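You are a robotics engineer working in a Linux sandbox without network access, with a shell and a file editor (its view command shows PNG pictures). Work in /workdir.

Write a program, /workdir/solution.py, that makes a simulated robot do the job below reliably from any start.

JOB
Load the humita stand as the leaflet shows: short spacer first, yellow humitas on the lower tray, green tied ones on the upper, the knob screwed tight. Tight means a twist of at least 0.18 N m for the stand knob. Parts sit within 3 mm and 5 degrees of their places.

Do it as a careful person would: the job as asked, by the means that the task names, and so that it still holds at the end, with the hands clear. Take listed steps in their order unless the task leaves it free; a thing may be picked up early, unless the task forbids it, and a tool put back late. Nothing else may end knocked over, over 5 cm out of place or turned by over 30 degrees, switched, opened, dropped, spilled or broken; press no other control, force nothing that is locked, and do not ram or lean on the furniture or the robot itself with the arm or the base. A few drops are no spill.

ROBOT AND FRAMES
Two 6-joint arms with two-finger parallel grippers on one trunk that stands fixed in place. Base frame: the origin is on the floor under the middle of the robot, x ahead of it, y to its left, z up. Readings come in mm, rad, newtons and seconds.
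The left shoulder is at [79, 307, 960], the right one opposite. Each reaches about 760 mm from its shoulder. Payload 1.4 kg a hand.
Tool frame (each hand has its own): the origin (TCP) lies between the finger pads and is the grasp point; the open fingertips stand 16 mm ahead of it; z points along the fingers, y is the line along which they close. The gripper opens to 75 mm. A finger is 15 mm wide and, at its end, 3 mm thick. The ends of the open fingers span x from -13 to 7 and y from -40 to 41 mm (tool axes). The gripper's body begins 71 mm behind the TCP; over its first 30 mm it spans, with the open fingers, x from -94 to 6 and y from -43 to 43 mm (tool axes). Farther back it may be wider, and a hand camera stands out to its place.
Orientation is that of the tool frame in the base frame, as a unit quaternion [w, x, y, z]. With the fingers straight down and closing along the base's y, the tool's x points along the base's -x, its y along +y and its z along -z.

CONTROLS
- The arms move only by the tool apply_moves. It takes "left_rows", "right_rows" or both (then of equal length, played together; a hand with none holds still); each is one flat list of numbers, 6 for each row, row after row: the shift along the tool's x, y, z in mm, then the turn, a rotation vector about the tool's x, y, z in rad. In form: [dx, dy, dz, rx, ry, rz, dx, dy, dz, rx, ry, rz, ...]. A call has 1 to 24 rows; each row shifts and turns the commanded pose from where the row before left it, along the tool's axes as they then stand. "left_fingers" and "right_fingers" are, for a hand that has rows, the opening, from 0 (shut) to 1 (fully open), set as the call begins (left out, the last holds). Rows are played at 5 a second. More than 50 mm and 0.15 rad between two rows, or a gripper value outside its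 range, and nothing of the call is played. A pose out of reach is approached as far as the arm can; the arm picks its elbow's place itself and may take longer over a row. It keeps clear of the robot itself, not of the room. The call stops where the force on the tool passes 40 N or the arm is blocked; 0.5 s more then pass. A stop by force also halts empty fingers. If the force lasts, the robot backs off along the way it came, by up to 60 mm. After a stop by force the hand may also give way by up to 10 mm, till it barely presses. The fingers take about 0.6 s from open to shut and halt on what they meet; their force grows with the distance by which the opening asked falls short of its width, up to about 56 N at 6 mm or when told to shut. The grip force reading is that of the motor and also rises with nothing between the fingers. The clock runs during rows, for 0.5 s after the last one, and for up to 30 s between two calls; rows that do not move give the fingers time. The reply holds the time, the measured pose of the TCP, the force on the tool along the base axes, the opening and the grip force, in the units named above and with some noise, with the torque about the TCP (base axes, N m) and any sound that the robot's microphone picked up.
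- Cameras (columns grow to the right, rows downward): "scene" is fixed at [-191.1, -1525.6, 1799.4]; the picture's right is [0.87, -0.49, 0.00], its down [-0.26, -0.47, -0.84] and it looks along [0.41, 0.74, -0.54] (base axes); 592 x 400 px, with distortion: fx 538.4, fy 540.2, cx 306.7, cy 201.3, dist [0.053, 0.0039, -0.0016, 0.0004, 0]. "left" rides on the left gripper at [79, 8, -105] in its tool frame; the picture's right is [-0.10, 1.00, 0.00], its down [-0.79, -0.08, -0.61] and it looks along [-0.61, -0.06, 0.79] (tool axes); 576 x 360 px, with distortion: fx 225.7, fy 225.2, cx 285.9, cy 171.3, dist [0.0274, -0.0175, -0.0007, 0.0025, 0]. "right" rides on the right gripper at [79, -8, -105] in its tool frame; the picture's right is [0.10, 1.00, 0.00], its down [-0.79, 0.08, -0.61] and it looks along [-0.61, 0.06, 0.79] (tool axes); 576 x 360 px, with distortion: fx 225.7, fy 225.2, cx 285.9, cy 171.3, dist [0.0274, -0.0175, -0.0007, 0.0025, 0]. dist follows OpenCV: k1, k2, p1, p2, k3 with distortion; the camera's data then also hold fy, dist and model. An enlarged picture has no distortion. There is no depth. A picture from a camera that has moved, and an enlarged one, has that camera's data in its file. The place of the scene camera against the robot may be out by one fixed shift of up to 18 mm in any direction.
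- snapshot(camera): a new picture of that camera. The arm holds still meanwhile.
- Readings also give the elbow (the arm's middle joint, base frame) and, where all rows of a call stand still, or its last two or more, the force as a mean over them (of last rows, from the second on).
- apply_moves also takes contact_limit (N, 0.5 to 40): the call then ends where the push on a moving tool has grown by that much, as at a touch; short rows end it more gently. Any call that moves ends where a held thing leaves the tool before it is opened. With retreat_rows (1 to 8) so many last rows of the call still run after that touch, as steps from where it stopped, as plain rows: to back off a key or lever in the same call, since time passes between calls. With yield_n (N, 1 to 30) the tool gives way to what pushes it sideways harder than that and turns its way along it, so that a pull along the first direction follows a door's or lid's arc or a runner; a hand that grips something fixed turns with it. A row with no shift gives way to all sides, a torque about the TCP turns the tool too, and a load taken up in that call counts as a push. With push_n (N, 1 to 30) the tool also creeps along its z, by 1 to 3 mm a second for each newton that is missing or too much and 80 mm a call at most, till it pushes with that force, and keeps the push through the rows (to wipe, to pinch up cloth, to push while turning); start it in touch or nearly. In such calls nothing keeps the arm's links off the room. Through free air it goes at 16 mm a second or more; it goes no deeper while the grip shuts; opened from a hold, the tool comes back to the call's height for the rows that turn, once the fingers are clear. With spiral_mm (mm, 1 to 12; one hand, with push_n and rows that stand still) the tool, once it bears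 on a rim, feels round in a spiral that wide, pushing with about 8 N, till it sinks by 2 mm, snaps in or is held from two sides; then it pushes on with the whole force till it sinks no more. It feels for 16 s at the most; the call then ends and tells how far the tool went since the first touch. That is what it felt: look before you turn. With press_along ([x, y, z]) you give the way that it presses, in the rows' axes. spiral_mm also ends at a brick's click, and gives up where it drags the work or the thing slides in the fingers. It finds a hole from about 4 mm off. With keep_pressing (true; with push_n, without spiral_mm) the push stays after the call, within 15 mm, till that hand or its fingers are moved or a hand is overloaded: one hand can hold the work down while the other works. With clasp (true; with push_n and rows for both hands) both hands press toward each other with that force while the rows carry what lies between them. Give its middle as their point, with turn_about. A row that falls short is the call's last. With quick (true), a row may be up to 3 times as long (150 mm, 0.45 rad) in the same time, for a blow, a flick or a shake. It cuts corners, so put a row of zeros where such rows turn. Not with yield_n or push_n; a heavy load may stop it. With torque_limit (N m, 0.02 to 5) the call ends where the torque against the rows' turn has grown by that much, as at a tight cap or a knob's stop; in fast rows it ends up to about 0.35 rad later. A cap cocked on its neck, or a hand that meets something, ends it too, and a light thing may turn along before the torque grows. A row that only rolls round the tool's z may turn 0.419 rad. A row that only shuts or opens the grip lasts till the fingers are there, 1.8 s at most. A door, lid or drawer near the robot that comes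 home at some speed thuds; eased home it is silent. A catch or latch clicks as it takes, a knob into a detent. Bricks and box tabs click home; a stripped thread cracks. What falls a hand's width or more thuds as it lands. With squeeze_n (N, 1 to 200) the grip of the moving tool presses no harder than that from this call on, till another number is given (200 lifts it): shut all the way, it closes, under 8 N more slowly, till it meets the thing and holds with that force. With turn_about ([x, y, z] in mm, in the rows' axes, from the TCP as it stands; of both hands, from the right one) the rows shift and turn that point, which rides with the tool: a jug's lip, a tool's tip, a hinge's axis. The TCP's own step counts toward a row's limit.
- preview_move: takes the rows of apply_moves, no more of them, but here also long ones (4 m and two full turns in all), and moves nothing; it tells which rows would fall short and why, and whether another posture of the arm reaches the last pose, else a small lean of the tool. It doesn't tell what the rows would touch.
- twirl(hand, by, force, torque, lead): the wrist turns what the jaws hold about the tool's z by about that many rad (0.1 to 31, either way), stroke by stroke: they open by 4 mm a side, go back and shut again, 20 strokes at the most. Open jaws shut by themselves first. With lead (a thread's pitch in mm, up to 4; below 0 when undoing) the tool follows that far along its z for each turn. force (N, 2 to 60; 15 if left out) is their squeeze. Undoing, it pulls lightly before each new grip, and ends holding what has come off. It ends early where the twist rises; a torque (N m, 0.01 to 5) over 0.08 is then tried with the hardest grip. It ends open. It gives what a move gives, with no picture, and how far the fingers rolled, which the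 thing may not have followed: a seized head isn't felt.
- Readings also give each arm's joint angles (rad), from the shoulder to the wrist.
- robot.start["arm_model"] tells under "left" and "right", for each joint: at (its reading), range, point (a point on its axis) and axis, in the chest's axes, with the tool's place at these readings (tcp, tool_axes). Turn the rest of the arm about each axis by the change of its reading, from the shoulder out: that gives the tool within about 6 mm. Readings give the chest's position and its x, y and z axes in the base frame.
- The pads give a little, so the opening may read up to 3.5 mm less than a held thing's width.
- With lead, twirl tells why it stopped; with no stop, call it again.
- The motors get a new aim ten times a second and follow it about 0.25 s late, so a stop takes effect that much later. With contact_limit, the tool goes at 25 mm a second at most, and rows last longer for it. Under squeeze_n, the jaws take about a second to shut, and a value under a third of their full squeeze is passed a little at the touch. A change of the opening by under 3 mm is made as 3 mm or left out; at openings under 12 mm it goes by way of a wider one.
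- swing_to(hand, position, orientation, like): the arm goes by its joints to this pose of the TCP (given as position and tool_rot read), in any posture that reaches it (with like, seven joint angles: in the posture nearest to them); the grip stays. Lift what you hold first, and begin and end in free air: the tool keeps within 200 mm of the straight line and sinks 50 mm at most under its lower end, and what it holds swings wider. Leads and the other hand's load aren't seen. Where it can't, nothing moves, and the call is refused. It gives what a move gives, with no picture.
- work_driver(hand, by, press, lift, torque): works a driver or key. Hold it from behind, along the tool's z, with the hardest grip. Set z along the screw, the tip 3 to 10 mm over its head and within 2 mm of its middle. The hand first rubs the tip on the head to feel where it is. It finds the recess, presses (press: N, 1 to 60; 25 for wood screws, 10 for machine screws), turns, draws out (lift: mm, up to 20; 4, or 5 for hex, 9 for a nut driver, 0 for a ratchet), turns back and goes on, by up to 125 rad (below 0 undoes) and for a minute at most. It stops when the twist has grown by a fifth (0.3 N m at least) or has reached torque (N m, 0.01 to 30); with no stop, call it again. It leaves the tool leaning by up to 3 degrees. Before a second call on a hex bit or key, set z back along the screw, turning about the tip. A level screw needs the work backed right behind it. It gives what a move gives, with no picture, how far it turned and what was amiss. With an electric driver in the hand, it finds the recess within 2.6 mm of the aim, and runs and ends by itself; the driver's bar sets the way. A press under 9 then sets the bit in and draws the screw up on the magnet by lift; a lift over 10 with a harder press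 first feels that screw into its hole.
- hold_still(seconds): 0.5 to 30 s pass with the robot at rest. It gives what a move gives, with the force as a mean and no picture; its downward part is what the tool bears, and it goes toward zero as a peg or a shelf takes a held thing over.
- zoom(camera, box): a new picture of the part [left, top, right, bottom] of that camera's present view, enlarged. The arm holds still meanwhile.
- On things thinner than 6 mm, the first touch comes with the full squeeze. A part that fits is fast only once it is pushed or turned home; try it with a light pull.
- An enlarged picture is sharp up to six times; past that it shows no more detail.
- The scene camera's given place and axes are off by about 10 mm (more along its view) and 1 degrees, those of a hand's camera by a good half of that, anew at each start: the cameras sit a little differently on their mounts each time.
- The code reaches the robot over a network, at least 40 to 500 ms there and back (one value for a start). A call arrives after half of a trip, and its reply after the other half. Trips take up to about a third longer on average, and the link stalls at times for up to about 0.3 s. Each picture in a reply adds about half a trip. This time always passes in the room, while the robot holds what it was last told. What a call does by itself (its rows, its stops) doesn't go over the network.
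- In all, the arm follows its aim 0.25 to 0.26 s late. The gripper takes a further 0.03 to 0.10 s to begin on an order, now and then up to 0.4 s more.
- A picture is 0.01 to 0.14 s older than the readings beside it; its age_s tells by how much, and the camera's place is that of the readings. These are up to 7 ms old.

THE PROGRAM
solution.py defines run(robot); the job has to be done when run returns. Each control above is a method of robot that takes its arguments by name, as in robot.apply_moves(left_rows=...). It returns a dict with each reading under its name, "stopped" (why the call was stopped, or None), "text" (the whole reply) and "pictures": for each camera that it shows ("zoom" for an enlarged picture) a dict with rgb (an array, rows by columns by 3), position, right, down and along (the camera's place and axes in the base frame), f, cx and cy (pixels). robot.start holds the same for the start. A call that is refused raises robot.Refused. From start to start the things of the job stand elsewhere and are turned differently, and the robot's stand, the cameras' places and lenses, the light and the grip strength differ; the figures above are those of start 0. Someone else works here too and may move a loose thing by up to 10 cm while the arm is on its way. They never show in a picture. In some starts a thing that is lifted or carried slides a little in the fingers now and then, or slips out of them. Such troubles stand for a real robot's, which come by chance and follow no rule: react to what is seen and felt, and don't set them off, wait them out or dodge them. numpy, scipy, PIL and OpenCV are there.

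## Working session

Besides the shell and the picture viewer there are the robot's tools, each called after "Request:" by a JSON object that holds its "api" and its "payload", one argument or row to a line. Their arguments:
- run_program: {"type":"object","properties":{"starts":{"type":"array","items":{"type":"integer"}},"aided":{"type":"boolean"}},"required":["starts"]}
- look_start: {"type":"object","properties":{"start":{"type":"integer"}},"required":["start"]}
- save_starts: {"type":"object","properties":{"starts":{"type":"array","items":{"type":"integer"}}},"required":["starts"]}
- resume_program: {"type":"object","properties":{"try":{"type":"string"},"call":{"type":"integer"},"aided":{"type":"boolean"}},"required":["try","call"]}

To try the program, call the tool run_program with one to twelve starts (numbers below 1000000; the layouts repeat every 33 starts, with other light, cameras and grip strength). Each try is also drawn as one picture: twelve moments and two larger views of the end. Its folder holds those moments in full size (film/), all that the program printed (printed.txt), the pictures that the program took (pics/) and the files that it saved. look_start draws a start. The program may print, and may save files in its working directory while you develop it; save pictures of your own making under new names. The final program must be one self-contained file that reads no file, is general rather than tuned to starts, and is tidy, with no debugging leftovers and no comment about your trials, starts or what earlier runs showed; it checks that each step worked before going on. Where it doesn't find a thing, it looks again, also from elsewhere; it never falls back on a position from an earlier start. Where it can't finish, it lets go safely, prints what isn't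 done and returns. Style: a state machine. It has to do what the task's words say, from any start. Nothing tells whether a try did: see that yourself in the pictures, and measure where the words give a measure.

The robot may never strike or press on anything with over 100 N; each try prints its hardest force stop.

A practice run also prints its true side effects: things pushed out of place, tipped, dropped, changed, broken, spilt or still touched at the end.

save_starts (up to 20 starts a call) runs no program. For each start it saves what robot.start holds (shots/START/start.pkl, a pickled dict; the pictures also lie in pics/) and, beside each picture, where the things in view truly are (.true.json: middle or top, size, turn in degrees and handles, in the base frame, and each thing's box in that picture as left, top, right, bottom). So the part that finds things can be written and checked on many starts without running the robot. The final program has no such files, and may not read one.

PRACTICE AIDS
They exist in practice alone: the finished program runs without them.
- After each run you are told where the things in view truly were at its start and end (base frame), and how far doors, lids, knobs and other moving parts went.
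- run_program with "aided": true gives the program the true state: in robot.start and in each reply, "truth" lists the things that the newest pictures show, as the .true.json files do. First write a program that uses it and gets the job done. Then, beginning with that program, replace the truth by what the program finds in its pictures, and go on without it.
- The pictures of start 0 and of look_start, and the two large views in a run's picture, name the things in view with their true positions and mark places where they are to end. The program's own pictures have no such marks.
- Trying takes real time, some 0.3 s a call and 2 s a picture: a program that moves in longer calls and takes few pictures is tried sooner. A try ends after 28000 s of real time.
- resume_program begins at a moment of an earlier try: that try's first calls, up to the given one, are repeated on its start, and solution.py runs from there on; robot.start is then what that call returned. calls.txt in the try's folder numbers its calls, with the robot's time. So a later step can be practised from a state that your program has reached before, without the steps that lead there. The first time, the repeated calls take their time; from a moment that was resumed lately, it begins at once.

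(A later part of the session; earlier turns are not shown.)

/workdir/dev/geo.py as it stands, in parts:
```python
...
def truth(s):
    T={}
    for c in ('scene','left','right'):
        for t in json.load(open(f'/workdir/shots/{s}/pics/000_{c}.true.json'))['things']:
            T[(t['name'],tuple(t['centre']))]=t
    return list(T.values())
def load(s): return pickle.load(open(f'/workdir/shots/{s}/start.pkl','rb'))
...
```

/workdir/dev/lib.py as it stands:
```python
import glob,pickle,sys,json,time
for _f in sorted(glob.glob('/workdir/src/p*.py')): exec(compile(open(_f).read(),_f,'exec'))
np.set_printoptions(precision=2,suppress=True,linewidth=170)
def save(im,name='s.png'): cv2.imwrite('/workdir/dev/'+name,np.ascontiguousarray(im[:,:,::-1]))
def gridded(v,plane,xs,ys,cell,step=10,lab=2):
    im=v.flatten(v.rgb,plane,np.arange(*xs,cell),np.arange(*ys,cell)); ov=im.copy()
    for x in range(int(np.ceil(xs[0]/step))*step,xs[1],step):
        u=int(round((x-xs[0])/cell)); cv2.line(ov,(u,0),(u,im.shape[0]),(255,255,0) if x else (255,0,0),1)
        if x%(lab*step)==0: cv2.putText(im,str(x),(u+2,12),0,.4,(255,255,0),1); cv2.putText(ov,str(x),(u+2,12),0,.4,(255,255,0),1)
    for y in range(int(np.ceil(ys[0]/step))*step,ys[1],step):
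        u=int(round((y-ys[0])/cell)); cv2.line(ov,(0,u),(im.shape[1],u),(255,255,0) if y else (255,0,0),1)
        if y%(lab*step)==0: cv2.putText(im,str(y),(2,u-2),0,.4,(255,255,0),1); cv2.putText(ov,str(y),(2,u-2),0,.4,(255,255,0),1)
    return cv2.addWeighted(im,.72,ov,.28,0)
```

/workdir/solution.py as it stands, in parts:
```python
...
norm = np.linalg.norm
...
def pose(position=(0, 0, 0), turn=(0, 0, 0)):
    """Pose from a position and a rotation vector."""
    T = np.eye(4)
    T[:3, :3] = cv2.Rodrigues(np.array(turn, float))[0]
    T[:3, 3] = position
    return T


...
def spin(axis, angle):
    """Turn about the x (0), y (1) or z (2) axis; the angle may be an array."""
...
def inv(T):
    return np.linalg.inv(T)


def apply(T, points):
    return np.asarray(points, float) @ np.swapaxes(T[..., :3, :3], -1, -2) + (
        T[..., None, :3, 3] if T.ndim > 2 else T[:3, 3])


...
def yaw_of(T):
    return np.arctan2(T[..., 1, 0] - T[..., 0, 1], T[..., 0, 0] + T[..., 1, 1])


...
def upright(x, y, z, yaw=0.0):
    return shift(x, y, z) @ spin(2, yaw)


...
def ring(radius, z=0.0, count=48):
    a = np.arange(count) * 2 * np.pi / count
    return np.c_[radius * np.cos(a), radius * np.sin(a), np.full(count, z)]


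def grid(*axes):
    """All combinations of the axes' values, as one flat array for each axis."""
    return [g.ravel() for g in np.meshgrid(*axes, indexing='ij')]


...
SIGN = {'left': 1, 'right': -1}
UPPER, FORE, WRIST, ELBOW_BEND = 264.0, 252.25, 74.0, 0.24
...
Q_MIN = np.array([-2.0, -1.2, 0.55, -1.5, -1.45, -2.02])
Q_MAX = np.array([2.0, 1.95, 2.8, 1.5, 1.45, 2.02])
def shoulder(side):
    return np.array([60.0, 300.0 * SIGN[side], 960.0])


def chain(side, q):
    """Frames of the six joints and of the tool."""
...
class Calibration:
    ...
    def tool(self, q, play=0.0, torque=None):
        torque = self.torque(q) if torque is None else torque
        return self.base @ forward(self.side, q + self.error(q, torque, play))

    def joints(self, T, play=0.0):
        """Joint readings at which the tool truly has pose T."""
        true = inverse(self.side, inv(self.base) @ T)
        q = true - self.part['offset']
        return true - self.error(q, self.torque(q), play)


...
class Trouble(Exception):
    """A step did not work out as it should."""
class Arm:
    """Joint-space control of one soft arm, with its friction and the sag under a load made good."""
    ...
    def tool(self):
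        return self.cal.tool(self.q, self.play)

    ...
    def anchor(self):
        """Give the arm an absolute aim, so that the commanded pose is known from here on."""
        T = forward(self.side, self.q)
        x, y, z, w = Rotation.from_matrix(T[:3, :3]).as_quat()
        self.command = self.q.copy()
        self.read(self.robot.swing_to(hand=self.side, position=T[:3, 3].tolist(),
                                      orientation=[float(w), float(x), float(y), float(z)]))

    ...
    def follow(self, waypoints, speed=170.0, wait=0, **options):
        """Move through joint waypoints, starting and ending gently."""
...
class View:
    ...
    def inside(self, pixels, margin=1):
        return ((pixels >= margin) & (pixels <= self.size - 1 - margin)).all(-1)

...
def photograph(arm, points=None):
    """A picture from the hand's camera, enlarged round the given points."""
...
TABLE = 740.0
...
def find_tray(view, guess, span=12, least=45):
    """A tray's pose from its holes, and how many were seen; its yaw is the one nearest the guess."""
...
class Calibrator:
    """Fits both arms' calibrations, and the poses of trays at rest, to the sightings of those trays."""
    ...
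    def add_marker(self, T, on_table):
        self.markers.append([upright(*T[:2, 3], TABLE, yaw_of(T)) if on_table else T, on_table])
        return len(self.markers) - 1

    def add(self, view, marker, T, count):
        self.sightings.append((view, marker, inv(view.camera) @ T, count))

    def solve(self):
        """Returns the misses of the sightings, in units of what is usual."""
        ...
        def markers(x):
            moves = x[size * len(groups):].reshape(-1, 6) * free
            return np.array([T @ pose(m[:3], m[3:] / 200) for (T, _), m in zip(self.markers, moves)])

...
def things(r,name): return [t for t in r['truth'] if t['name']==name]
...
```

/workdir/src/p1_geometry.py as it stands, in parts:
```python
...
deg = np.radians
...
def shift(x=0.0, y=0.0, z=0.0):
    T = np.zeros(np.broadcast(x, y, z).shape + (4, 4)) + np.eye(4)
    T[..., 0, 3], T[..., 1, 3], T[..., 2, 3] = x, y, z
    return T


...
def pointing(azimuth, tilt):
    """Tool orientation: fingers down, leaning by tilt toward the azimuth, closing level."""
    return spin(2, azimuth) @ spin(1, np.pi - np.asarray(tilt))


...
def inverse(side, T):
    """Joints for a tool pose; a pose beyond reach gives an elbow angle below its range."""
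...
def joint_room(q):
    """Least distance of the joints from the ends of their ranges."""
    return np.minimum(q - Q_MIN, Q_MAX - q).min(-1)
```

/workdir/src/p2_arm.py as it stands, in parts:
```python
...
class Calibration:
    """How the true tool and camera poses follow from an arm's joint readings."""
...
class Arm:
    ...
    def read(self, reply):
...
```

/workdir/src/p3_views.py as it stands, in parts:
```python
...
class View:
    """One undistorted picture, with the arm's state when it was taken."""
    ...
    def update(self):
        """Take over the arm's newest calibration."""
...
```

View /workdir/dev/s.png

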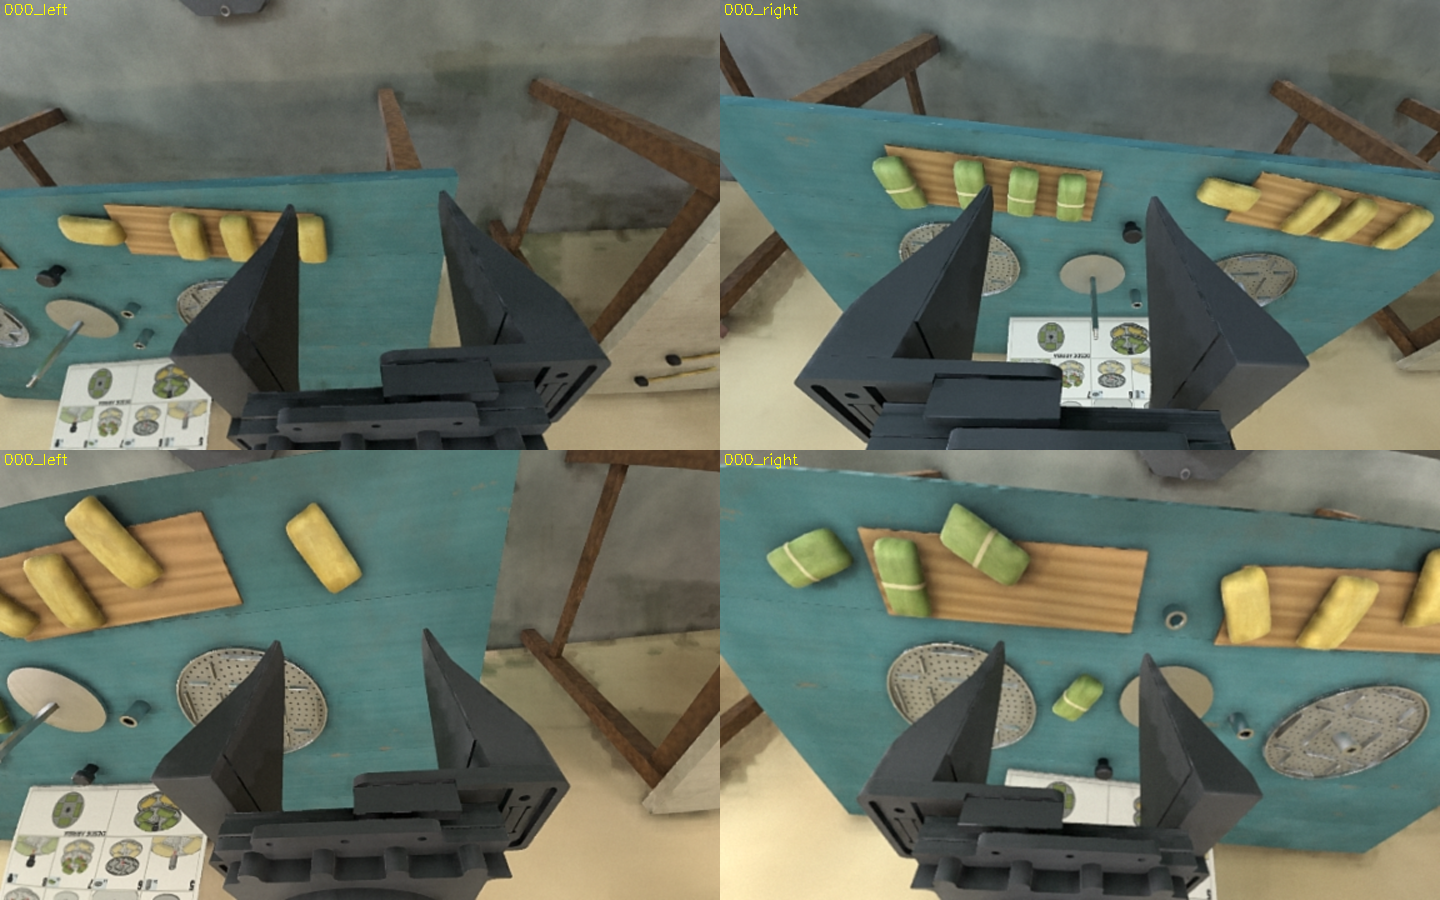

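View /workdir/dev/m0.png

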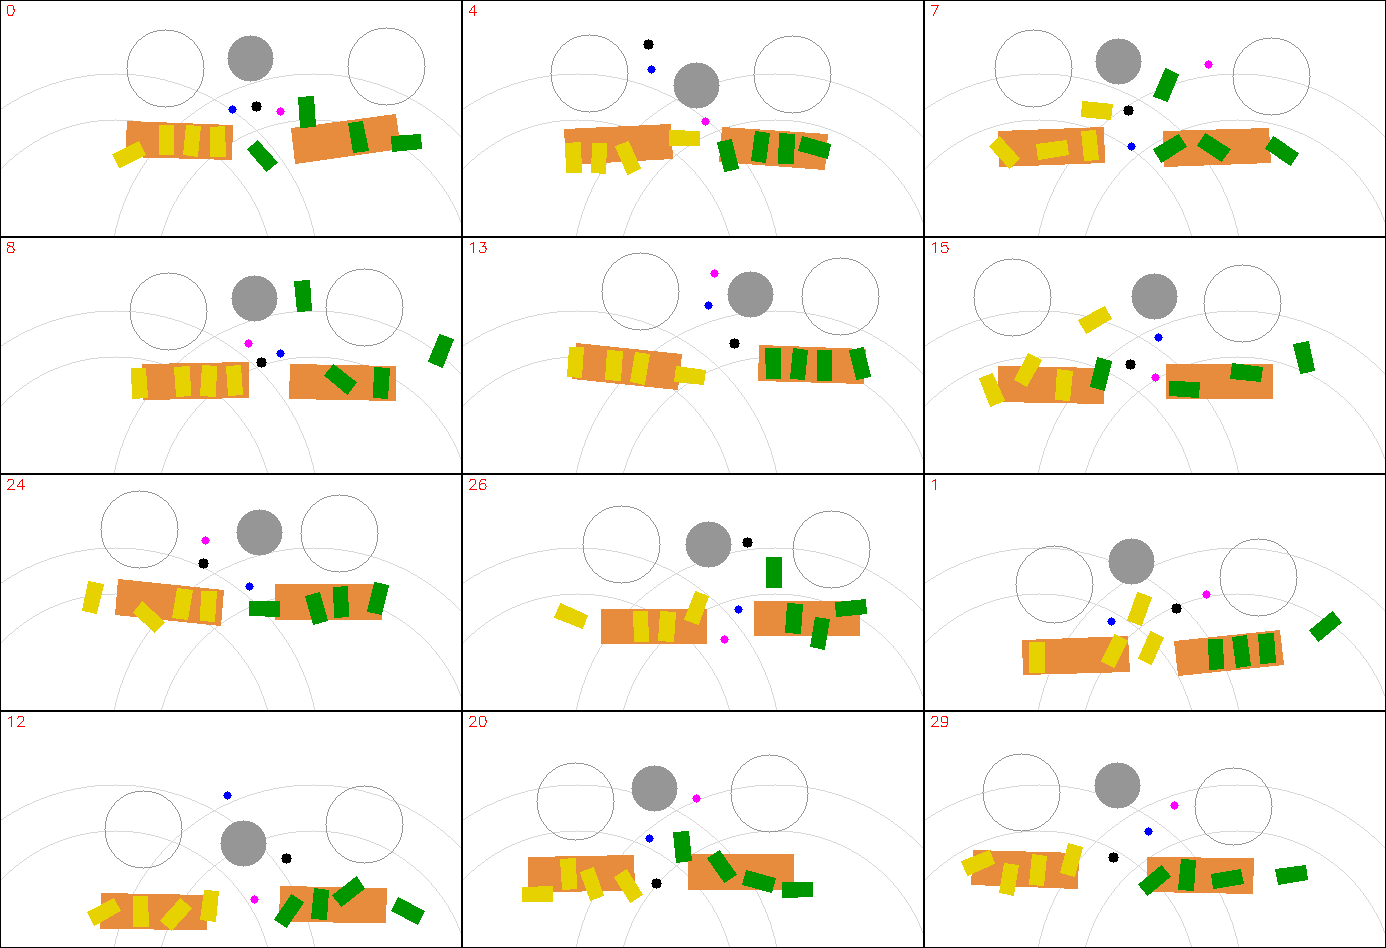

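```bash
cd /workdir; cat > dev/a10.py <<'E'
exec(open('/workdir/dev/lib.py').read())
r=np.arange(300,800,2.)
for z in (758,790,850,895):
    print('z',z)
    for az in (0,20,40,60,80,100):
        out=[]
        for b in (-20,-10,0,10,20,30,40,45,50,55,60):
            T=shift(60+r,300,z)@pointing(deg(az),deg(b))
            q=inverse('left',T); ok=joint_room(q)>0.08
            out.append('%d:%3d'%(b,r[ok].max() if ok.any() else 0))
        print('  az',az,' '.join(out))
print(load if 0 else '')
d=pickle.load(open('/workdir/shots/0/start.pkl','rb')); print(d['arm_model']['left']['range'])
E
python3 dev/a10.py; cat dev/tp.py | head -60; ls runs/007_start22 runs/007_start22/pics | head -30
```

```text
z 758
  az 0 -20:392 -10:440 0:480 10:522 20:564 30:606 40:646 45:664 50:682 55:696 60:710
  az 20 -20:400 -10:444 0:482 10:522 20:562 30:602 40:638 45:656 50:672 55:686 60:700
  az 40 -20:422 -10:456 0:490 10:522 20:556 30:586 40:618 45:632 50:644 55:658 60:668
  az 60 -20:452 -10:476 0:500 10:522 20:544 30:564 40:582 45:590 50:598 55:606 60:612
  az 80 -20:490 -10:504 0:514 10:524 20:530 30:534 40:534 45:534 50:532 55:530 60:524
  az 100 -20:534 -10:532 0:530 10:524 20:516 30:504 40:  0 45:  0 50:  0 55:  0 60:  0
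z 790
  az 0 -20:382 -10:436 0:476 10:518 20:562 30:604 40:644 45:664 50:680 55:698 60:712
  az 20 -20:388 -10:442 0:478 10:518 20:558 30:598 40:638 45:654 50:672 55:688 60:702
  az 40 -20:412 -10:454 0:486 10:518 20:552 30:584 40:614 45:630 50:644 55:658 60:670
  az 60 -20:448 -10:474 0:498 10:520 20:540 30:560 40:578 45:588 50:596 55:604 60:612
  az 80 -20:488 -10:500 0:512 10:520 20:526 30:530 40:532 45:532 50:530 55:528 60:524
  az 100 -20:532 -10:530 0:526 10:520 20:512 30:500 40:  0 45:  0 50:  0 55:  0 60:  0
z 850
  az 0 -20:344 -10:408 0:464 10:506 20:550 30:594 40:636 45:656 50:676 55:694 60:710
  az 20 -20:354 -10:414 0:466 10:506 20:546 30:588 40:628 45:648 50:666 55:682 60:698
  az 40 -20:378 -10:430 0:474 10:506 20:540 30:572 40:606 45:622 50:638 55:652 60:666
  az 60 -20:420 -10:456 0:484 10:506 20:528 30:548 40:568 45:578 50:588 55:598 60:608
  az 80 -20:472 -10:488 0:498 10:506 20:514 30:518 40:520 45:522 50:520 55:520 60:518
  az 100 -20:522 -10:520 0:514 10:506 20:492 30:470 40:  0 45:  0 50:  0 55:  0 60:  0
z 895
  az 0 -20:  0 -10:374 0:442 10:492 20:534 30:580 40:624 45:646 50:666 55:686 60:702
  az 20 -20:308 -10:380 0:444 10:492 20:532 30:574 40:616 45:636 50:656 55:674 60:692
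  az 40 -20:336 -10:398 0:450 10:492 20:524 30:558 40:594 45:610 50:626 55:644 60:658
  az 60 -20:382 -10:426 0:462 10:492 20:512 30:534 40:556 45:566 50:576 55:586 60:598
  az 80 -20:444 -10:462 0:476 10:488 20:496 30:502 40:506 45:506 50:504 55:500 60:492
  az 100 -20:508 -10:500 0:492 10:478 20:460 30:432 40:  0 45:  0 50:  0 55:  0 60:  0

[[-2.58309, 3.01942], [-1.53589, 2.05949], [0.0, 0.0], [0.03491, 3.05433], [-1.53589, 1.53589], [0.03491, 3.10669], [-2.05949, 2.05949]]
from base import *
from scipy.spatial import cKDTree
from scipy.optimize import least_squares
DOTS=np.array([[12*k*np.cos(a),12*k*np.sin(a),0] for k,n in zip(range(2,10),(12,16,24,28,36,40,48,56)) for a in np.arange(n)*2*np.pi/n])
DR=np.hypot(DOTS[:,0],DOTS[:,1])
def camR(z):
    U,_,V=np.linalg.svd(np.array([z['right'],z['down'],z['along']]).T); return U@V
def traypose(z,Rc,pc,c,span=36):
    """returns R,t tray->camera"""
    res=0.5; g=np.arange(-165,165,res); X,Y=np.meshgrid(g,g)
    P=(np.stack([X+c[0],Y+c[1],X*0+c[2]],-1)-pc)@Rc
    u=z['cx']+z['f']*P[...,0]/P[...,2]; v=z['cy']+z['f']*P[...,1]/P[...,2]
    im=cv2.remap(z['rgb'],u.astype('f4'),v.astype('f4'),cv2.INTER_CUBIC,borderMode=cv2.BORDER_REPLICATE).astype('f4').mean(2)
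    s=1.5/res; G=cv2.GaussianBlur(np.log(im+8),(0,0),s); xx=cv2.Sobel(G,5,2,0,ksize=3)/4; yy=cv2.Sobel(G,5,0,2,ksize=3)/4; xy=cv2.Sobel(G,5,1,1,ksize=3)/4
    lam=((xx+yy)/2-np.sqrt(((xx-yy)/2)**2+xy**2))*s*s
    m=(lam==cv2.dilate(lam,np.ones((9,9))))&(lam>0.06); m[[0,-1]]=0; m[:,[0,-1]]=0
    ys,xs=np.nonzero(m); T=xx+yy
    sub=lambda a,b,c:np.clip(0.5*(a-c)/(a-2*b+c-1e-9),-1,1)
    D=np.c_[g[xs]+res*sub(lam[ys,xs-1],lam[ys,xs],lam[ys,xs+1]),g[ys]+res*sub(lam[ys-1,xs],lam[ys,xs],lam[ys+1,xs])]
    if len(D)<40: return None
    sc=np.exp(-(cv2.distanceTransform((~m).astype('u1'),cv2.DIST_L2,5)*res/2.2)**2)[::2,::2]
    n=sc.shape[0]//2; cand=[]; inner=DOTS[DR<61,:2]
    for k in (0.93,1,1.07):
        for a in np.radians(np.arange(0,90,3)):
            A=k*Rz(a)[:2,:2]; I=np.round(inner@A.T).astype(int)+n
            S=sum(sc[y-span:y+span,x-span:x+span] for x,y in I)
            y,x=np.unravel_index(S.argmax(),S.shape); cand.append((S.max(),A,np.array([x-span,y-span],float)))
    cand.sort(key=lambda c:-c[0]); tree=cKDTree(D); best=(0,)
    for _,A,t in cand[:25]:
        Hm=np.eye(3); Hm[:2,:2]=A; Hm[:2,2]=t
        for rad,tol in ((49,4),(49,3),(61,3),(73,2.5),(85,2.5),(97,2),(109,1.5),(109,1)):
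            M=DOTS[DR<rad,:2]; d,j=tree.query(cv2.perspectiveTransform(M[None],Hm)[0]); ok=d<tol
            if ok.sum()<12: break
            if rad<60: Hm[:2]=np.linalg.lstsq(np.c_[M[ok],np.ones(ok.sum())],D[j[ok]],rcond=None)[0].T
            else:
                Hm=cv2.findHomography(M[ok],D[j[ok]])[0]
                if Hm is None: break
        else:
            if ok.sum()>best[0]: best=(ok.sum(),ok,j,Hm)
    if best[0]<50: return None
    _,ok,j,Hm=best
    P=(np.c_[D[j[ok]]+c[:2],np.full(ok.sum(),c[2])]-pc)@Rc; xy=P[:,:2]/P[:,2:]
    R0=Rc.T@Rz(np.arctan2(Hm[1,0],Hm[0,0])); t0=Rc.T@(c+[Hm[0,2],Hm[1,2],0]-pc)
    def f(x):
        Q=DOTS[ok]@(rv(x[:3])@R0).T+t0+x[3:]*100; return ((Q[:,:2]/Q[:,2:]-xy)*Q[:,2:]).ravel()
    r=least_squares(f,np.zeros(6),loss='soft_l1',f_scale=.1)
    return rv(r.x[:3])@R0,t0+r.x[3:]*100,ok.sum(),np.median(abs(r.fun))
runs/007_start22:
calls.txt
film
film.png
log.pkl
pics
printed.txt
solution.py

runs/007_start22/pics:
000_left.json
000_left.png
000_right.json
000_right.png
000_scene.json
000_scene.png
002_right.json
002_right.png
003_zoom.json
003_zoom.png
006_right.json
006_right.png
007_zoom.json
007_zoom.png
009_right.json
009_right.png
010_zoom.json
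010_zoom.png
013_right.json
013_right.png
```

```bash
cd /workdir; cat > src/p4_world.py <<'E'
# ---------------------------------------------------------------- things, and the room they take

ROD_TOP = 146.0
HUMITAS = ('yellow humita', 'green humita')
SPACERS = ('short spacer', 'long spacer')
# Upright prisms with rounded corners: half length, half width, radius, height.
SHAPES = {'foot': [(0, 0, 70, 10), (0, 0, 7.5, ROD_TOP)], 'tray': [(0, 0, 119, 10), (0, 0, 14, 30)],
          'short spacer': [(0, 0, 12, 22)], 'long spacer': [(0, 0, 12, 36)], 'knob': [(0, 0, 18, 33)],
          'yellow humita': [(35, 12, 10, 25)], 'green humita': [(35, 12, 10, 25)], 'board': [(160, 52.5, 0, 6)]}
TABLE_PRISM = (0, 0, 0, 5000, 5000, 0, TABLE)
TRUNK_PRISM = (-20, 0, 0, 40, 60, 60, 900)


class Thing:
    """A loose thing; its pose has the origin in the middle of its underside."""

    def __init__(self, kind, T):
        self.kind, self.pose = kind, T
        self.height = SHAPES[kind][-1][3]

    @property
    def xy(self):
        return self.pose[:2, 3]

    def prisms(self, T=None):
        """Rows of x, y, yaw, half length, half width, radius, top."""
        T = self.pose if T is None else T
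        return [(T[0, 3], T[1, 3], yaw_of(T), a, b, r, T[2, 3] + h) for a, b, r, h in SHAPES[self.kind]]

    def rim(self, z=0.0, grow=0.0):
        """Points round its footprint, in its own frame."""
        a, b, r, _ = SHAPES[self.kind][0]
        points = ring(r + grow + 1e-3, z, 12 if r < 30 else 36) @ spin(2, 0.01)[:3, :3]
        points[:, :2] += np.sign(points[:, :2]) * (a, b)
        return np.vstack([points, (points + np.roll(points, 1, 0)) / 2]) if a else points

    def underside(self):
        """Spheres (x, y, z, radius) that stand for it while it is carried."""
        rim = self.rim()
        scales = np.arange(1, 0, -20 / norm(rim[0]))
        points = np.vstack([rim * s for s in scales])
        return np.c_[points, np.zeros(len(points))]


def side_gaps(points, prisms):
    """Level distance of each point (last but one axis) from each prism (last axis); negative inside."""
    p = np.asarray(prisms, 'f4').reshape(-1, 7)
    points = np.asarray(points, 'f4')
    dx, dy = points[..., 0, None] - p[:, 0], points[..., 1, None] - p[:, 1]
    c, s = np.cos(p[:, 2]), np.sin(p[:, 2])
    u, v = np.abs(dx * c + dy * s) - p[:, 3], np.abs(dy * c - dx * s) - p[:, 4]
    return np.hypot(np.maximum(u, 0), np.maximum(v, 0)) + np.minimum(np.maximum(u, v), 0) - p[:, 5]


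def gaps(spheres, prisms):
    """Least gap between a set of spheres and each prism."""
    side = side_gaps(spheres, prisms)
    above = spheres[..., 2, None].astype('f4') - np.asarray(prisms, 'f4').reshape(-1, 7)[:, 6]
    apart = np.where((side > 0) & (above > 0), np.hypot(side, above), np.maximum(side, above))
    return (apart - spheres[..., 3, None].astype('f4')).min(-2)


def carry(T, spheres):
    centres = apply(T, spheres[:, :3])
    return np.concatenate([centres, np.broadcast_to(spheres[:, 3:], centres.shape[:-1] + (1,))], -1)


# A finger's cross-sections: z, its edge at -x, its thickness.
FINGER = np.array([(16, -13, 3), (8, -17, 5), (0, -23, 7), (-10, -31, 10), (-20, -40, 13), (-35, -55, 17),
                   (-50, -70, 21), (-62, -94, 23)], float)


def finger_points(opening, side):
    return np.array([(x, side * (opening / 2 + y), z) for z, back, thick in FINGER
                     for x, y in ((7, 0), (7, thick), ((7 + back) / 2, thick), (back, thick / 2), (back, 0))])


def hand_spheres(side, opening):
    fingers = np.vstack([finger_points(opening, 1), finger_points(opening, -1)])
    body = [(x, y, -78, 15) for x in (-82, -57, -32, -7) for y in (-30, -10, 10, 30)]
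    motor = [(-44, 0, z, 30) for z in (-110, -140)]
    camera = [(x, 4 * SIGN[side], -122, 9) for x in (5, 25, 45, 62)] + [(90, 8 * SIGN[side], -121, 19)]
    return np.vstack([np.c_[fingers, np.zeros(len(fingers))], body, motor, camera])


def arm_spheres(side, T, opening):
    """Spheres that cover hand, wrist and forearm at these tool poses."""
    frames = chain(side, inverse(side, T))
    return np.concatenate([carry(T, hand_spheres(side, opening)),
                           carry(frames[4], np.array([(-55, 0, 0, 36), (0, 0, 0, 36), (55, 0, 0, 36)], float)),
                           carry(frames[2], np.array([(0, 0, z, 42) for z in (100, 150, 200, FORE)]))], -2)


class World:
    """What is known of the table: its things and how far back it is free."""

    def __init__(self):
        self.things = []
        self.back = 520.0

    def of(self, *kinds):
        return [t for t in self.things if t.kind in kinds]

    def prisms(self, without=()):
        room = [TABLE_PRISM, TRUNK_PRISM, (self.back + 525, 0, 0, 500, 2000, 0, TABLE + 70),
                (self.back + 560, 0, 0, 500, 2000, 0, 1500)]
        return room + [p for t in self.things if t not in without for p in t.prisms()]

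    def clearance(self, arm, T, opening, without=(), held=None):
        """Least gap between the arm, with what it holds, and everything else."""
        spheres = arm_spheres(arm.side, T, opening)
        if held:
            spheres = np.concatenate([spheres, carry(T @ inv(held.grasp), held.underside())], -2)
        return gaps(spheres, self.prisms(tuple(without) + (held,))).min(-1)

    def raised(self, arm, T, z):
        """T at another height, drawn toward the shoulder as far as the arm needs."""
        inward = (shoulder(arm.side) - T[:3, 3]) * (1, 1, 0)
        poses = shift(*(np.arange(0, 260, 6.0) * inward[:, None] / norm(inward))) @ shift(z=z - T[2, 3]) @ T
        elbow = arm.cal.joints(poses)[:, 2]
        return poses[np.argmax(elbow > min(Q_MIN[2] + 0.1, max(arm.cal.joints(T)[2], Q_MIN[2]) - 0.02))]

    def route(self, arm, T, margin=16.0):
        """Joint waypoints to T: up, across and down, as low as is safe."""
        start, width = arm.tool, max(arm.width, arm.opening)
        ends = self.clearance(arm, np.array([start, T]), width, held=arm.held)
        lowest = min(start[2, 3], T[2, 3])
        for z in np.arange(lowest, 1120, 15):
            a, b = self.raised(arm, start, max(z, start[2, 3])), self.raised(arm, T, max(z, T[2, 3]))
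            q = arm.cal.joints(np.array([start + (a - start) * k / 5 for k in range(1, 6)]
                                        + [b + (T - b) * k / 5 for k in range(6)]))
            path = np.vstack([q[:4], np.linspace(q[4], q[5], 24), q[6:]])
            poses = arm.cal.tool(path)
            way = norm(poses[:, None, :3, 3] - [start[:3, 3], T[:3, 3]], axis=2)
            need = np.minimum(margin, (ends - 1.5 + 0.3 * way * (np.abs(np.arange(33) - 15.5) < 12)[:, None]).min(1))
            need[4:28] = np.minimum(margin, np.maximum(need[4:28], min(margin, ends.min()) - 1.5))
            if joint_room(path).min() > -0.06 and (self.clearance(arm, poses, width, held=arm.held) > need).all():
                return path
        raise Trouble('no free way for the %s arm' % arm.side)
E
cat > dev/e6.py <<'E'
import pickle,time
np.set_printoptions(precision=2,suppress=True,linewidth=160)
NAMES={'steamer stand foot':'foot','steamer tray':'tray','short spacer':'short spacer','long spacer':'long spacer','stand knob':'knob','cheese humita':'yellow humita','sweet humita':'green humita','cheese humita board':'board','sweet humita board':'board'}
def world_from_truth(truth):
    W=World()
    for t in truth:
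        k=NAMES[t['name']]
        W.things.append(Thing(k,upright(*t['centre'][:2],t['centre'][2]-t['size'][2]/2,deg(t['yaw']))))
    W.back=max(t.xy[0]+SHAPES[t.kind][0][2] for t in W.things)
    return W
def dump(v): return dict(rgb=v.rgb,f=v.f,centre=v.centre,given=v.given,side=v.arm.side,q=v.q,play=v.play,width=v.width)
def rest_pose(side): return shift(230,400*SIGN[side],990)@pointing(0,deg(10))
def survey_poses(side):
    s=SIGN[side]
    return [shift(x,y*s,z)@pointing(deg(az*s),deg(b)) for x,y,z,az,b in ((300,420,1010,10,0),(420,400,1010,5,22),(430,140,1010,-15,22),(290,130,1010,-15,0))]
def sighting_poses(W,arm,trays,count):
    r,bearing,z,az,b=grid(np.arange(300,620,50),deg(np.arange(-45,61,15))*-SIGN[arm.side],(830,900,980),deg(np.arange(-90,91,30)),deg([-10,10,28,45]))
    T=shift(60+r*np.cos(bearing),shoulder(arm.side)[1]+r*np.sin(bearing),z)@pointing(bearing+az,b)
    q=arm.cal.joints(T); ok=joint_room(q)>0.12; T,q=T[ok],q[ok]
    cam=T@arm.cal.mount
    p=apply(inv(cam),np.array([t.pose[:3,3] for t in trays]))
    d=norm(p,axis=2); u,v=p[...,0]/p[...,2],p[...,1]/p[...,2]
    good=(p[...,2]>0)&(abs(u)<0.8)&(v>-0.55)&(v<0.3*abs(u)-0.05)&(d<560)&(d>170)&((cam[:,2,3,None]-TABLE)/d>0.48)
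    ok=good.any(1); T,q,good,d=T[ok],q[ok],good[ok],d[ok]
    ok=W.clearance(arm,T,10)>40; T,q,good,d=T[ok],q[ok],good[ok],d[ok]
    which=np.where(good,d,1e9).argmin(1)
    print('cands',len(T),np.bincount(which))
    feat=np.c_[q*(1.5,1.5,1.2,1,1,.7),which]
    away=norm(feat-feat.mean(0),axis=1); picks=[away.argmin()]; away=norm(feat-feat[picks[0]],axis=1)
    while len(picks)<count:
        picks.append(away.argmax()); away=np.minimum(away,norm(feat-feat[picks[-1]],axis=1))
    order=[picks.pop(0)]
    while picks:
        order.append(picks.pop(int(np.argmin(norm(q[picks]-q[order[-1]],axis=1)))))
    return [(T[i],trays[which[i]]) for i in order]
def calibrate(W,arms,C,log,count=12,survey=True):
    trays=W.of('tray')
    for t in trays: t.marker=None
    for arm in arms:
        arm.anchor()
        if survey:
          for T in survey_poses(arm.side):
            arm.follow([arm.cal.joints(T)],wait=3,opening=8)
            log.append(('survey',dump(photograph(arm))))
        n=0
        for T,tray in sighting_poses(W,arm,trays,count):
            arm.follow(W.route(arm,T,30),speed=220,wait=3,opening=8)
            v=photograph(arm,apply(tray.pose,ring(125 if n>1 else 170)))
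            t0=time.time(); F,cnt=find_tray(v,tray.pose,span=70 if n<2 else 24 if n<4 else 12)
            if F is None:
                print('no tray',arm.side,n); log.append(('notray',dump(v))); continue
            n+=1
            if tray.marker is None: tray.marker=C.add_marker(F,True)
            pre=(inv(C.markers[tray.marker][0])@F)[:3,3]
            C.add(v,tray.marker,F,cnt); left=C.solve()
            for t in trays:
                if t.marker is not None: t.pose=C.markers[t.marker][0]
            print(arm.side,n,cnt,'pre',pre,'rms',np.sqrt((left**2).mean()).round(2),round(time.time()-t0,2),round(arm.clock))
        arm.follow(W.route(arm,rest_pose(arm.side),30),speed=220)
    print([ (t.pose[:3,3],np.degrees(yaw_of(t.pose))) for t in trays])
def run(robot):
    W=world_from_truth(robot.start['truth']); print([(t.kind,t.xy) for t in W.things])
    truth0=[(t.kind,t.pose.copy()) for t in W.things]
    arms=[Arm(robot,'right'),Arm(robot,'left')]; C=Calibrator(arms); log=[]
    try:
        calibrate(W,arms,C,log)
        for arm in arms:
            own=[t for t in W.things if t.kind not in('board','tray') and (t.xy[1]>0)==(arm.side=='left')]
            seen=set()
            for t in own:
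                if t.kind in HUMITAS and (t.kind in seen) and t.pose[2,3]>745: continue
                seen.add(t.kind)
                bearing=np.arctan2(*(t.xy-shoulder(arm.side)[:2])[::-1])
                top=t.pose[2,3]+(ROD_TOP+5 if t.kind=='foot' else 15)
                for b in deg(np.arange(0,61,5)):
                    G=shift(*t.xy,top)@pointing(bearing,b)
                    if joint_room(arm.cal.joints(G))>0.1: break
                for h in (140,55):
                    T=W.raised(arm,shift(z=55)@G,top+h)
                    if joint_room(arm.cal.joints(T))<0: T=W.raised(arm,T,T[2,3])
                    if W.clearance(arm,T,70)<8: print('skip',t.kind,h); continue
                    arm.follow(W.route(arm,T),wait=3,opening=70)
                    pts=apply(t.pose,np.vstack([t.rim(0,14),t.rim(t.height,14) if t.kind!='foot' else ring(15,150)]))
                    log.append((t.kind,dump(photograph(arm,pts)),t.pose,b,h))
                    if t.kind=='foot': log.append(('rod',dump(photograph(arm,apply(t.pose,np.vstack([ring(12,150),ring(12,115)])))),t.pose,b,h))
            arm.follow(W.route(arm,rest_pose(arm.side),30),speed=220)
    finally:
        pickle.dump(dict(log=log,cal={a.side:a.cal.x for a in arms},truth=truth0,markers=C.markers),open('log.pkl','wb'))
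    print(arms[1].clock)
E
cat src/p[1-4]* dev/e6.py > solution.py; python3 - <<'E'
exec(open('/workdir/solution.py').read())
import sys; sys.path.insert(0,'dev')
from geo import truth,load
class R: pass
for s in (13,27):
    r=R(); r.start=load(s); W=world_from_truth(truth(s))
    for side in('left','right'):
        a=Arm(r,side); t0=time.time()
        print([round(float(joint_room(inverse(side,T))),2) for T in survey_poses(side)+[rest_pose(side)]])
        P=sighting_poses(W,a,W.of('tray'),12); 
        for T,t in P:
            p=W.route(a,T,30); a.q=p[-1]
        print(time.time()-t0); print(np.array([a.cal.joints(T) for T,t in P]).T)
E
```

```text
[0.05, 0.42, 0.39, 0.04, 0.24]
cands 130 [130]
0.0879971981048584
[[-0.26 -0.52  0.08  0.21  0.09 -0.11 -0.42 -0.36 -0.23 -0.32 -0.61 -0.73]
 [ 0.41  1.06  0.91  0.27  0.77 -0.14 -0.14  0.49  0.79  0.34  0.77  0.27]
 [ 1.37  0.82  0.97  1.6   1.08  2.09  2.09  1.67  1.3   1.47  1.08  1.6 ]
 [ 0.88  1.09  0.58  0.97  1.34  0.53  0.53  0.3   0.96  1.37  1.34  0.97]
 [ 0.    0.    0.41  0.74  0.49  0.46 -0.46 -0.43 -0.15  0.17 -0.49 -0.74]
 [ 0.   -0.    0.46  1.14  1.67  0.52 -0.52 -0.47 -1.01 -1.36 -1.67 -1.14]]
[0.05, 0.42, 0.39, 0.04, 0.24]
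cands 192 [ 40 152]
0.08878326416015625
[[-0.26  0.   -0.88 -0.76 -0.49  0.45  0.52 -0.26 -0.02  0.16  0.95 -0.41]
 [ 0.41  1.06  0.64  0.09  1.04  0.82  0.16 -0.22  0.09  0.69  0.69  1.1 ]
 [ 1.37  0.82  1.11  1.81  0.84  1.    1.81  2.18  1.81  0.98  0.98  0.78]
 [ 0.88  1.09  0.7   0.97  1.26  1.1   0.39  0.4   0.97  1.13  1.13  1.28]
 [ 0.   -0.   -0.42 -0.75 -0.17 -0.44 -0.    0.    0.75  0.72  0.72 -0.17]
 [ 0.    0.   -0.46 -1.18 -1.54 -1.07 -0.    0.    1.18  1.08  1.08  1.43]]
[0.05, 0.42, 0.39, 0.04, 0.24]
cands 453 [449   4]
0.12418770790100098
[[-0.26 -0.26 -1.05 -0.42  0.08  0.37  0.71 -0.26 -0.55 -1.29 -0.36 -0.6 ]
 [ 0.34  1.06  0.82  0.84  1.08  0.36 -0.33 -0.33  0.    0.09  0.63  1.08]
 [ 1.73  0.82  0.84  1.27  0.78  1.71  2.23  2.59  2.23  1.81  1.6   0.78]
 [ 0.9   1.09  0.7   1.05  1.32  1.13  0.6   0.1   0.68  0.97  0.97  1.32]
 [ 0.   -0.    0.   -0.17  0.49  0.49  0.48 -0.   -0.76 -0.75 -0.49 -0.49]
 [ 0.    0.    0.    1.41  1.66  1.7   0.55 -0.   -1.24 -1.18 -1.68 -1.66]]
[0.05, 0.42, 0.39, 0.04, 0.24]
cands 581 [177 404]Traceback (most recent call last):
  File "<stdin>", line 12, in <module>
  File "<string>", line 699, in route
Trouble: no free way for the right arm
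```

```bash
cd /workdir; python3 - <<'E'
s=open('src/p4_world.py').read()
a=s.index("    def route(")
s=s[:a]+'''    def route(self, arm, T, margin=16.0):
        """Joint waypoints to T: up, across and down, as low as is safe."""
        start, width = arm.tool, max(arm.width, arm.opening)
        ends = self.clearance(arm, np.array([start, T]), width, held=arm.held)
        across = np.r_[np.zeros(4), np.ones(24), np.zeros(5)][:, None]
        for z in np.arange(min(start[2, 3], T[2, 3]), 1120, 15):
            a, b = self.raised(arm, start, max(z, start[2, 3])), self.raised(arm, T, max(z, T[2, 3]))
            q = arm.cal.joints(np.array([start + (a - start) * k / 5 for k in range(1, 6)]
                                        + [b + (T - b) * k / 5 for k in range(6)]))
            path = np.clip(np.vstack([q[:4], np.linspace(q[4], q[5], 24), q[6:]]), Q_MIN - 0.02, Q_MAX + 0.02)
            poses = arm.cal.tool(path)
            way = norm(poses[:, None, :3, 3] - [start[:3, 3], T[:3, 3]], axis=2)
            need = np.minimum(margin, (ends - 1.5 + 0.5 * way * across).min(1))
            if (self.clearance(arm, poses, width, held=arm.held) > need).all():
                return path
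        raise Trouble('no free way for the %s arm' % arm.side)
'''
open('src/p4_world.py','w').write(s)
s=open('dev/e6.py').read()
s=s.replace("((300,420,1010,10,0),(420,400,1010,5,22),(430,140,1010,-15,22),(290,130,1010,-15,0))","((300,430,1000,10,3),(430,410,1010,5,22),(440,140,1010,-15,22),(300,130,1000,-15,3))")
open('dev/e6.py','w').write(s)
E
cat src/p[1-4]* dev/e6.py > solution.py; python3 - <<'E'
exec(open('/workdir/solution.py').read())
import sys; sys.path.insert(0,'dev')
from geo import truth,load
class R: pass
for s in range(0,33,4):
    r=R(); r.start=load(s); W=world_from_truth(truth(s))
    for side in('left','right'):
        a=Arm(r,side); t0=time.time()
        P=sighting_poses(W,a,W.of('tray'),12); 
        for T,t in P:
            p=W.route(a,T,30); a.q=p[-1]
E
```

```text
cands 216 [216]
cands 225 [ 54 171]
cands 293 [288   5]
cands 286 [ 17 269]
cands 250 [250]
cands 299 [ 70 229]
cands 424 [421   3]
cands 512 [112 400]
cands 413 [400  13]
cands 400 [ 32 368]
cands 367 [348  19]
cands 345 [ 18 327]
cands 167 [167]
cands 201 [ 13 188]
cands 349 [342   7]
cands 366 [ 42 324]
cands 468 [437  31]
cands 544 [116 428]
```

Request:
{"api": "run_program", "payload": {
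  "starts": [7,53],
  "aided": true
}}

```text
start 7: the program ran to its end; ended at 187 s after 109 calls; force stops 0; side effects: none; picture: runs/010_start7/film.png
truly, at the start (base frame, mm): steamer stand foot middle [713.0, 62.0, 813.0], turned 109.0 degrees; short spacer middle [456.0, 20.0, 751.0], turned 116.0 degrees; steamer tray middle [693.0, 318.0, 755.0], turned -94.0 degrees; cheese humita middle [459.0, 147.0, 758.0], turned 5.0 degrees; cheese humita middle [446.0, 261.0, 758.0], turned 98.0 degrees; cheese humita middle [565.0, 127.0, 752.0], turned -96.0 degrees; cheese humita middle [438.0, 406.0, 758.0], turned -137.0 degrees; long spacer middle [705.0, -212.0, 758.0], turned 42.0 degrees; steamer tray middle [667.0, -403.0, 755.0], turned -84.0 degrees; sweet humita middle [451.0, -95.0, 758.0], turned -58.0 degrees; sweet humita middle [453.0, -228.0, 758.0], turned 56.0 degrees; sweet humita middle [642.0, -84.0, 752.0], turned 158.0 degrees; sweet humita middle [443.0, -435.0, 756.0], turned -124.0 degrees; stand knob middle [564.0, 29.0, 756.0], turned -94.0 degrees; cheese humita board middle [455.0, 264.0, 743.0], turned -88.0 degrees; sweet humita board middle [454.0, -237.0, 743.0], turned -88.0 degrees
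truly, at the end (base frame, mm): steamer stand foot middle [713.0, 62.0, 813.0], turned 109.0 degrees; short spacer middle [456.0, 20.0, 751.0], turned 116.0 degrees; steamer tray middle [693.0, 318.0, 755.0], turned -94.0 degrees; cheese humita middle [459.0, 147.0, 758.0], turned 5.0 degrees; cheese humita middle [446.0, 261.0, 758.0], turned 98.0 degrees; cheese humita middle [565.0, 127.0, 752.0], turned -96.0 degrees; cheese humita middle [438.0, 406.0, 758.0], turned -137.0 degrees; long spacer middle [705.0, -212.0, 758.0], turned 42.0 degrees; steamer tray middle [661.0, -401.0, 755.0], turned -80.0 degrees; sweet humita middle [451.0, -95.0, 758.0], turned -58.0 degrees; sweet humita middle [453.0, -228.0, 758.0], turned 56.0 degrees; sweet humita middle [642.0, -84.0, 752.0], turned 158.0 degrees; sweet humita middle [443.0, -435.0, 756.0], turned -124.0 degrees; stand knob middle [564.0, 29.0, 756.0], turned -94.0 degrees; cheese humita board middle [455.0, 264.0, 743.0], turned -88.0 degrees; sweet humita board middle [454.0, -237.0, 743.0], turned -88.0 degrees
[('foot', array([713.,  62.])), ('short spacer', array([456.,  20.])), ('tray', array([693., 318.])), ('yellow humita', array([459., 147.])), ('yellow humita', array([446., 261.])), ('yellow humita', array([565., 127.])), ('yellow humita', array([438., 406.])), ('long spacer', array([ 705., -212.])), ('tray', array([ 667., -403.])), ('green humita', array([451., -95.])), ('green humita', array([ 453., -228.])), ('green humita', array([642., -84.])), ('green humita', array([ 443., -435.])), ('knob', array([564.,  29.])), ('board', array([455., 264.])), ('board', array([ 454., -237.]))]
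cands 286 [  5 281]
right 1 214 pre [  0.     0.   -11.95] rms 0.01 0.18 15
right 2 198 pre [1.72 2.14 0.97] rms 0.18 0.14 18
right 3 179 pre [-4.51 -0.13 -0.65] rms 0.37 0.13 22
right 4 204 pre [1.23 0.12 0.22] rms 0.39 0.11 26
right 5 194 pre [-0.3   0.85  0.47] rms 0.4 0.12 28
right 6 190 pre [0.   0.   3.22] rms 0.39 0.12 33
right 7 172 pre [-0.2  -0.75  0.38] rms 0.39 0.14 37
right 8 194 pre [-0.2   1.9   3.66] rms 0.57 0.13 40
right 9 180 pre [0.05 0.47 0.97] rms 0.54 0.14 43
right 10 181 pre [ 0.34  0.26 -0.08] rms 0.52 0.13 48
right 11 199 pre [-1.69 -1.46 -0.95] rms 0.55 0.13 52
right 12 155 pre [0.13 0.06 0.34] rms 0.54 0.12 55
cands 239 [238   1]
left 1 211 pre [ -4.24 -15.39  -6.11] rms 0.52 0.23 75
left 2 133 pre [4.94 2.81 1.22] rms 0.5 0.21 78
left 3 183 pre [5.61 0.85 9.29] rms 0.49 0.23 82
left 4 190 pre [-2.05  0.17  1.52] rms 0.48 0.2 87
left 5 151 pre [-0.22 -0.1  -0.02] rms 0.47 0.2 92
left 6 203 pre [ 1.42  1.37 -0.43] rms 0.47 0.2 95
left 7 193 pre [-0.46 -0.25 -0.12] rms 0.47 0.19 98
left 8 201 pre [0.08 0.3  0.78] rms 0.46 0.2 101
left 9 192 pre [-2.06  0.38  0.54] rms 0.48 0.19 106
left 10 205 pre [ 0.47 -0.06 -0.39] rms 0.47 0.18 110
left 11 196 pre [-0.39  0.29  0.48] rms 0.46 0.19 114
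left 12 180 pre [-2.7  -0.19 -0.18] rms 0.57 0.21 118
[(array([697.76, 316.76, 740.  ]), np.float64(-94.0262405901241)), (array([ 670.73, -403.57,  740.  ]), np.float64(-84.15946272031402))]
186.9

start 53: the program ran to its end; ended at 173 s after 108 calls; force stops 0; side effects: none; picture: runs/010_start53/film.png
truly, at the start (base frame, mm): steamer stand foot middle [664.0, 67.0, 813.0], turned 105.0 degrees; short spacer middle [514.0, 83.0, 751.0], turned -147.0 degrees; steamer tray middle [626.0, 307.0, 755.0], turned 175.0 degrees; cheese humita middle [370.0, 146.0, 758.0], turned 32.0 degrees; cheese humita middle [376.0, 256.0, 758.0], turned -160.0 degrees; cheese humita middle [406.0, 327.0, 758.0], turned 3.0 degrees; cheese humita middle [345.0, 421.0, 756.0], turned -89.0 degrees; long spacer middle [635.0, -60.0, 758.0], turned 71.0 degrees; steamer tray middle [649.0, -281.0, 755.0], turned -86.0 degrees; sweet humita middle [488.0, -18.0, 756.0], turned 6.0 degrees; sweet humita middle [429.0, -138.0, 758.0], turned 35.0 degrees; sweet humita middle [383.0, -250.0, 758.0], turned 75.0 degrees; sweet humita middle [358.0, -367.0, 757.0], turned -89.0 degrees; stand knob middle [378.0, 60.0, 756.0], turned 170.0 degrees; sweet humita board middle [412.0, -195.0, 743.0], turned -90.0 degrees; cheese humita board middle [407.0, 288.0, 743.0], turned -89.0 degrees
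truly, at the end (base frame, mm): steamer stand foot middle [664.0, 67.0, 813.0], turned 105.0 degrees; short spacer middle [514.0, 83.0, 751.0], turned -147.0 degrees; steamer tray middle [626.0, 307.0, 755.0], turned 175.0 degrees; cheese humita middle [370.0, 146.0, 758.0], turned 32.0 degrees; cheese humita middle [376.0, 256.0, 758.0], turned -160.0 degrees; cheese humita middle [406.0, 327.0, 758.0], turned 3.0 degrees; cheese humita middle [345.0, 421.0, 756.0], turned -89.0 degrees; long spacer middle [587.0, -20.0, 758.0], turned 70.0 degrees; steamer tray middle [649.0, -281.0, 755.0], turned -86.0 degrees; sweet humita middle [488.0, -18.0, 756.0], turned 6.0 degrees; sweet humita middle [429.0, -138.0, 758.0], turned 35.0 degrees; sweet humita middle [383.0, -250.0, 758.0], turned 75.0 degrees; sweet humita middle [358.0, -367.0, 757.0], turned -89.0 degrees; stand knob middle [378.0, 60.0, 756.0], turned 170.0 degrees; cheese humita board middle [407.0, 288.0, 743.0], turned -89.0 degrees; sweet humita board middle [412.0, -195.0, 743.0], turned -90.0 degrees
[('foot', array([664.,  67.])), ('short spacer', array([514.,  83.])), ('tray', array([626., 307.])), ('yellow humita', array([370., 146.])), ('yellow humita', array([376., 256.])), ('yellow humita', array([406., 327.])), ('yellow humita', array([345., 421.])), ('long spacer', array([635., -60.])), ('tray', array([ 649., -281.])), ('green humita', array([488., -18.])), ('green humita', array([ 429., -138.])), ('green humita', array([ 383., -250.])), ('green humita', array([ 358., -367.])), ('knob', array([378.,  60.])), ('board', array([ 412., -195.])), ('board', array([407., 288.]))]
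cands 345 [ 18 327]
right 1 199 pre [-0.   0.  -9.4] rms 0.01 0.19 16
right 2 201 pre [-0.18 -1.16  5.9 ] rms 0.09 0.16 19
right 3 178 pre [ 0.   -0.    2.59] rms 0.13 0.14 21
right 4 210 pre [-0.68  1.32 -0.02] rms 0.25 0.12 25
right 5 203 pre [0.88 0.49 0.71] rms 0.28 0.14 29
right 6 203 pre [0.6  1.73 1.47] rms 0.3 0.13 32
no tray right 6
right 7 159 pre [0.71 0.13 0.52] rms 0.33 0.14 38
no tray right 7
right 8 184 pre [ 1.09  1.12 -0.35] rms 0.36 0.12 44
right 9 217 pre [-0.31  0.15 -1.  ] rms 0.44 0.13 50
right 10 194 pre [-1.59 -0.57 -1.09] rms 0.55 0.13 54
cands 363 [344  19]
left 1 204 pre [ 5.54 -1.95  5.17] rms 0.53 0.23 73
left 2 195 pre [ 8.94 -1.37  7.71] rms 0.54 0.24 78
left 3 184 pre [-0.04 -0.71  0.13] rms 0.53 0.19 82
left 4 190 pre [ 4.37 -1.12  4.44] rms 0.52 0.22 86
left 5 186 pre [-0.09  1.23 -1.4 ] rms 0.53 0.23 90
left 6 160 pre [-1.14 -0.37 -1.58] rms 0.58 0.2 94
left 7 193 pre [-1.29 -0.44  1.23] rms 0.59 0.2 97
left 8 198 pre [ 1.2  -0.84  0.11] rms 0.6 0.2 102
left 9 203 pre [1.75 0.09 0.93] rms 0.59 0.19 105
left 10 193 pre [ 0.39  0.48 -0.22] rms 0.58 0.21 108
left 11 200 pre [ 0.92 -0.   -0.02] rms 0.58 0.19 112
left 12 173 pre [ 0.45 -0.35  0.54] rms 0.58 0.2 116
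[(array([626.3, 307.2, 740. ]), np.float64(174.58991695245084)), (array([ 649.59, -279.21,  740.  ]), np.float64(-86.24766170120365))]
173.5
```

```bash
cd /workdir; cat >> dev/lib.py <<'E'
class FakeArm:
    def __init__(s,side,x): s.side=side; s.cal=Calibration(side,x)
def undump(d,arms):
    v=View.__new__(View); v.rgb=d['rgb']; v.f=d['f']; v.centre=d['centre']; v.size=np.array(v.rgb.shape[1::-1]); v.given=d['given']; v.arm=arms[d['side']]; v.q=d['q']; v.play=d['play']; v.width=d['width']; v.update(); return v
def loadrun(name):
    D=pickle.load(open(f'/workdir/runs/{name}/log.pkl','rb')); D['arms']={s:FakeArm(s,x) for s,x in D['cal'].items()}
    D['views']=[(l[0],undump(l[1],D['arms']))+tuple(l[2:]) for l in D['log']]; return D
def tile(ims,cols,w,h,labels=None):
    out=[]
    for i,im in enumerate(ims):
        s=min(w/im.shape[1],h/im.shape[0]); im=cv2.resize(im,None,fx=s,fy=s,interpolation=cv2.INTER_CUBIC if s>1 else cv2.INTER_AREA)
        if im.ndim==2: im=np.dstack([im]*3)
        c=np.zeros((h,w,3),np.uint8); c[:im.shape[0],:im.shape[1]]=im[:h,:w]
        if labels: cv2.putText(c,str(labels[i]),(3,13),0,0.42,(255,255,0),1)
        out.append(c)
    while len(out)%cols: out.append(np.zeros((h,w,3),np.uint8))
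    return np.vstack([np.hstack(out[i:i+cols]) for i in range(0,len(out),cols)])
E
cat > dev/a11.py <<'E'
exec(open('/workdir/dev/lib.py').read())
D=loadrun('010_start7')
V=[v for v in D['views'] if v[0]=='survey']
save(tile([v[1].rgb for v in V],3,480,300),'s.png')
V=[v for v in D['views'] if v[0] not in('survey','notray')]
save(tile([v[1].rgb for v in V],5,320,200,[f'{v[0]} {np.degrees(v[3]):.0f} {v[4]}' for v in V]),'m0.png')
E
python3 dev/a11.py
```

```text
(no output)
```

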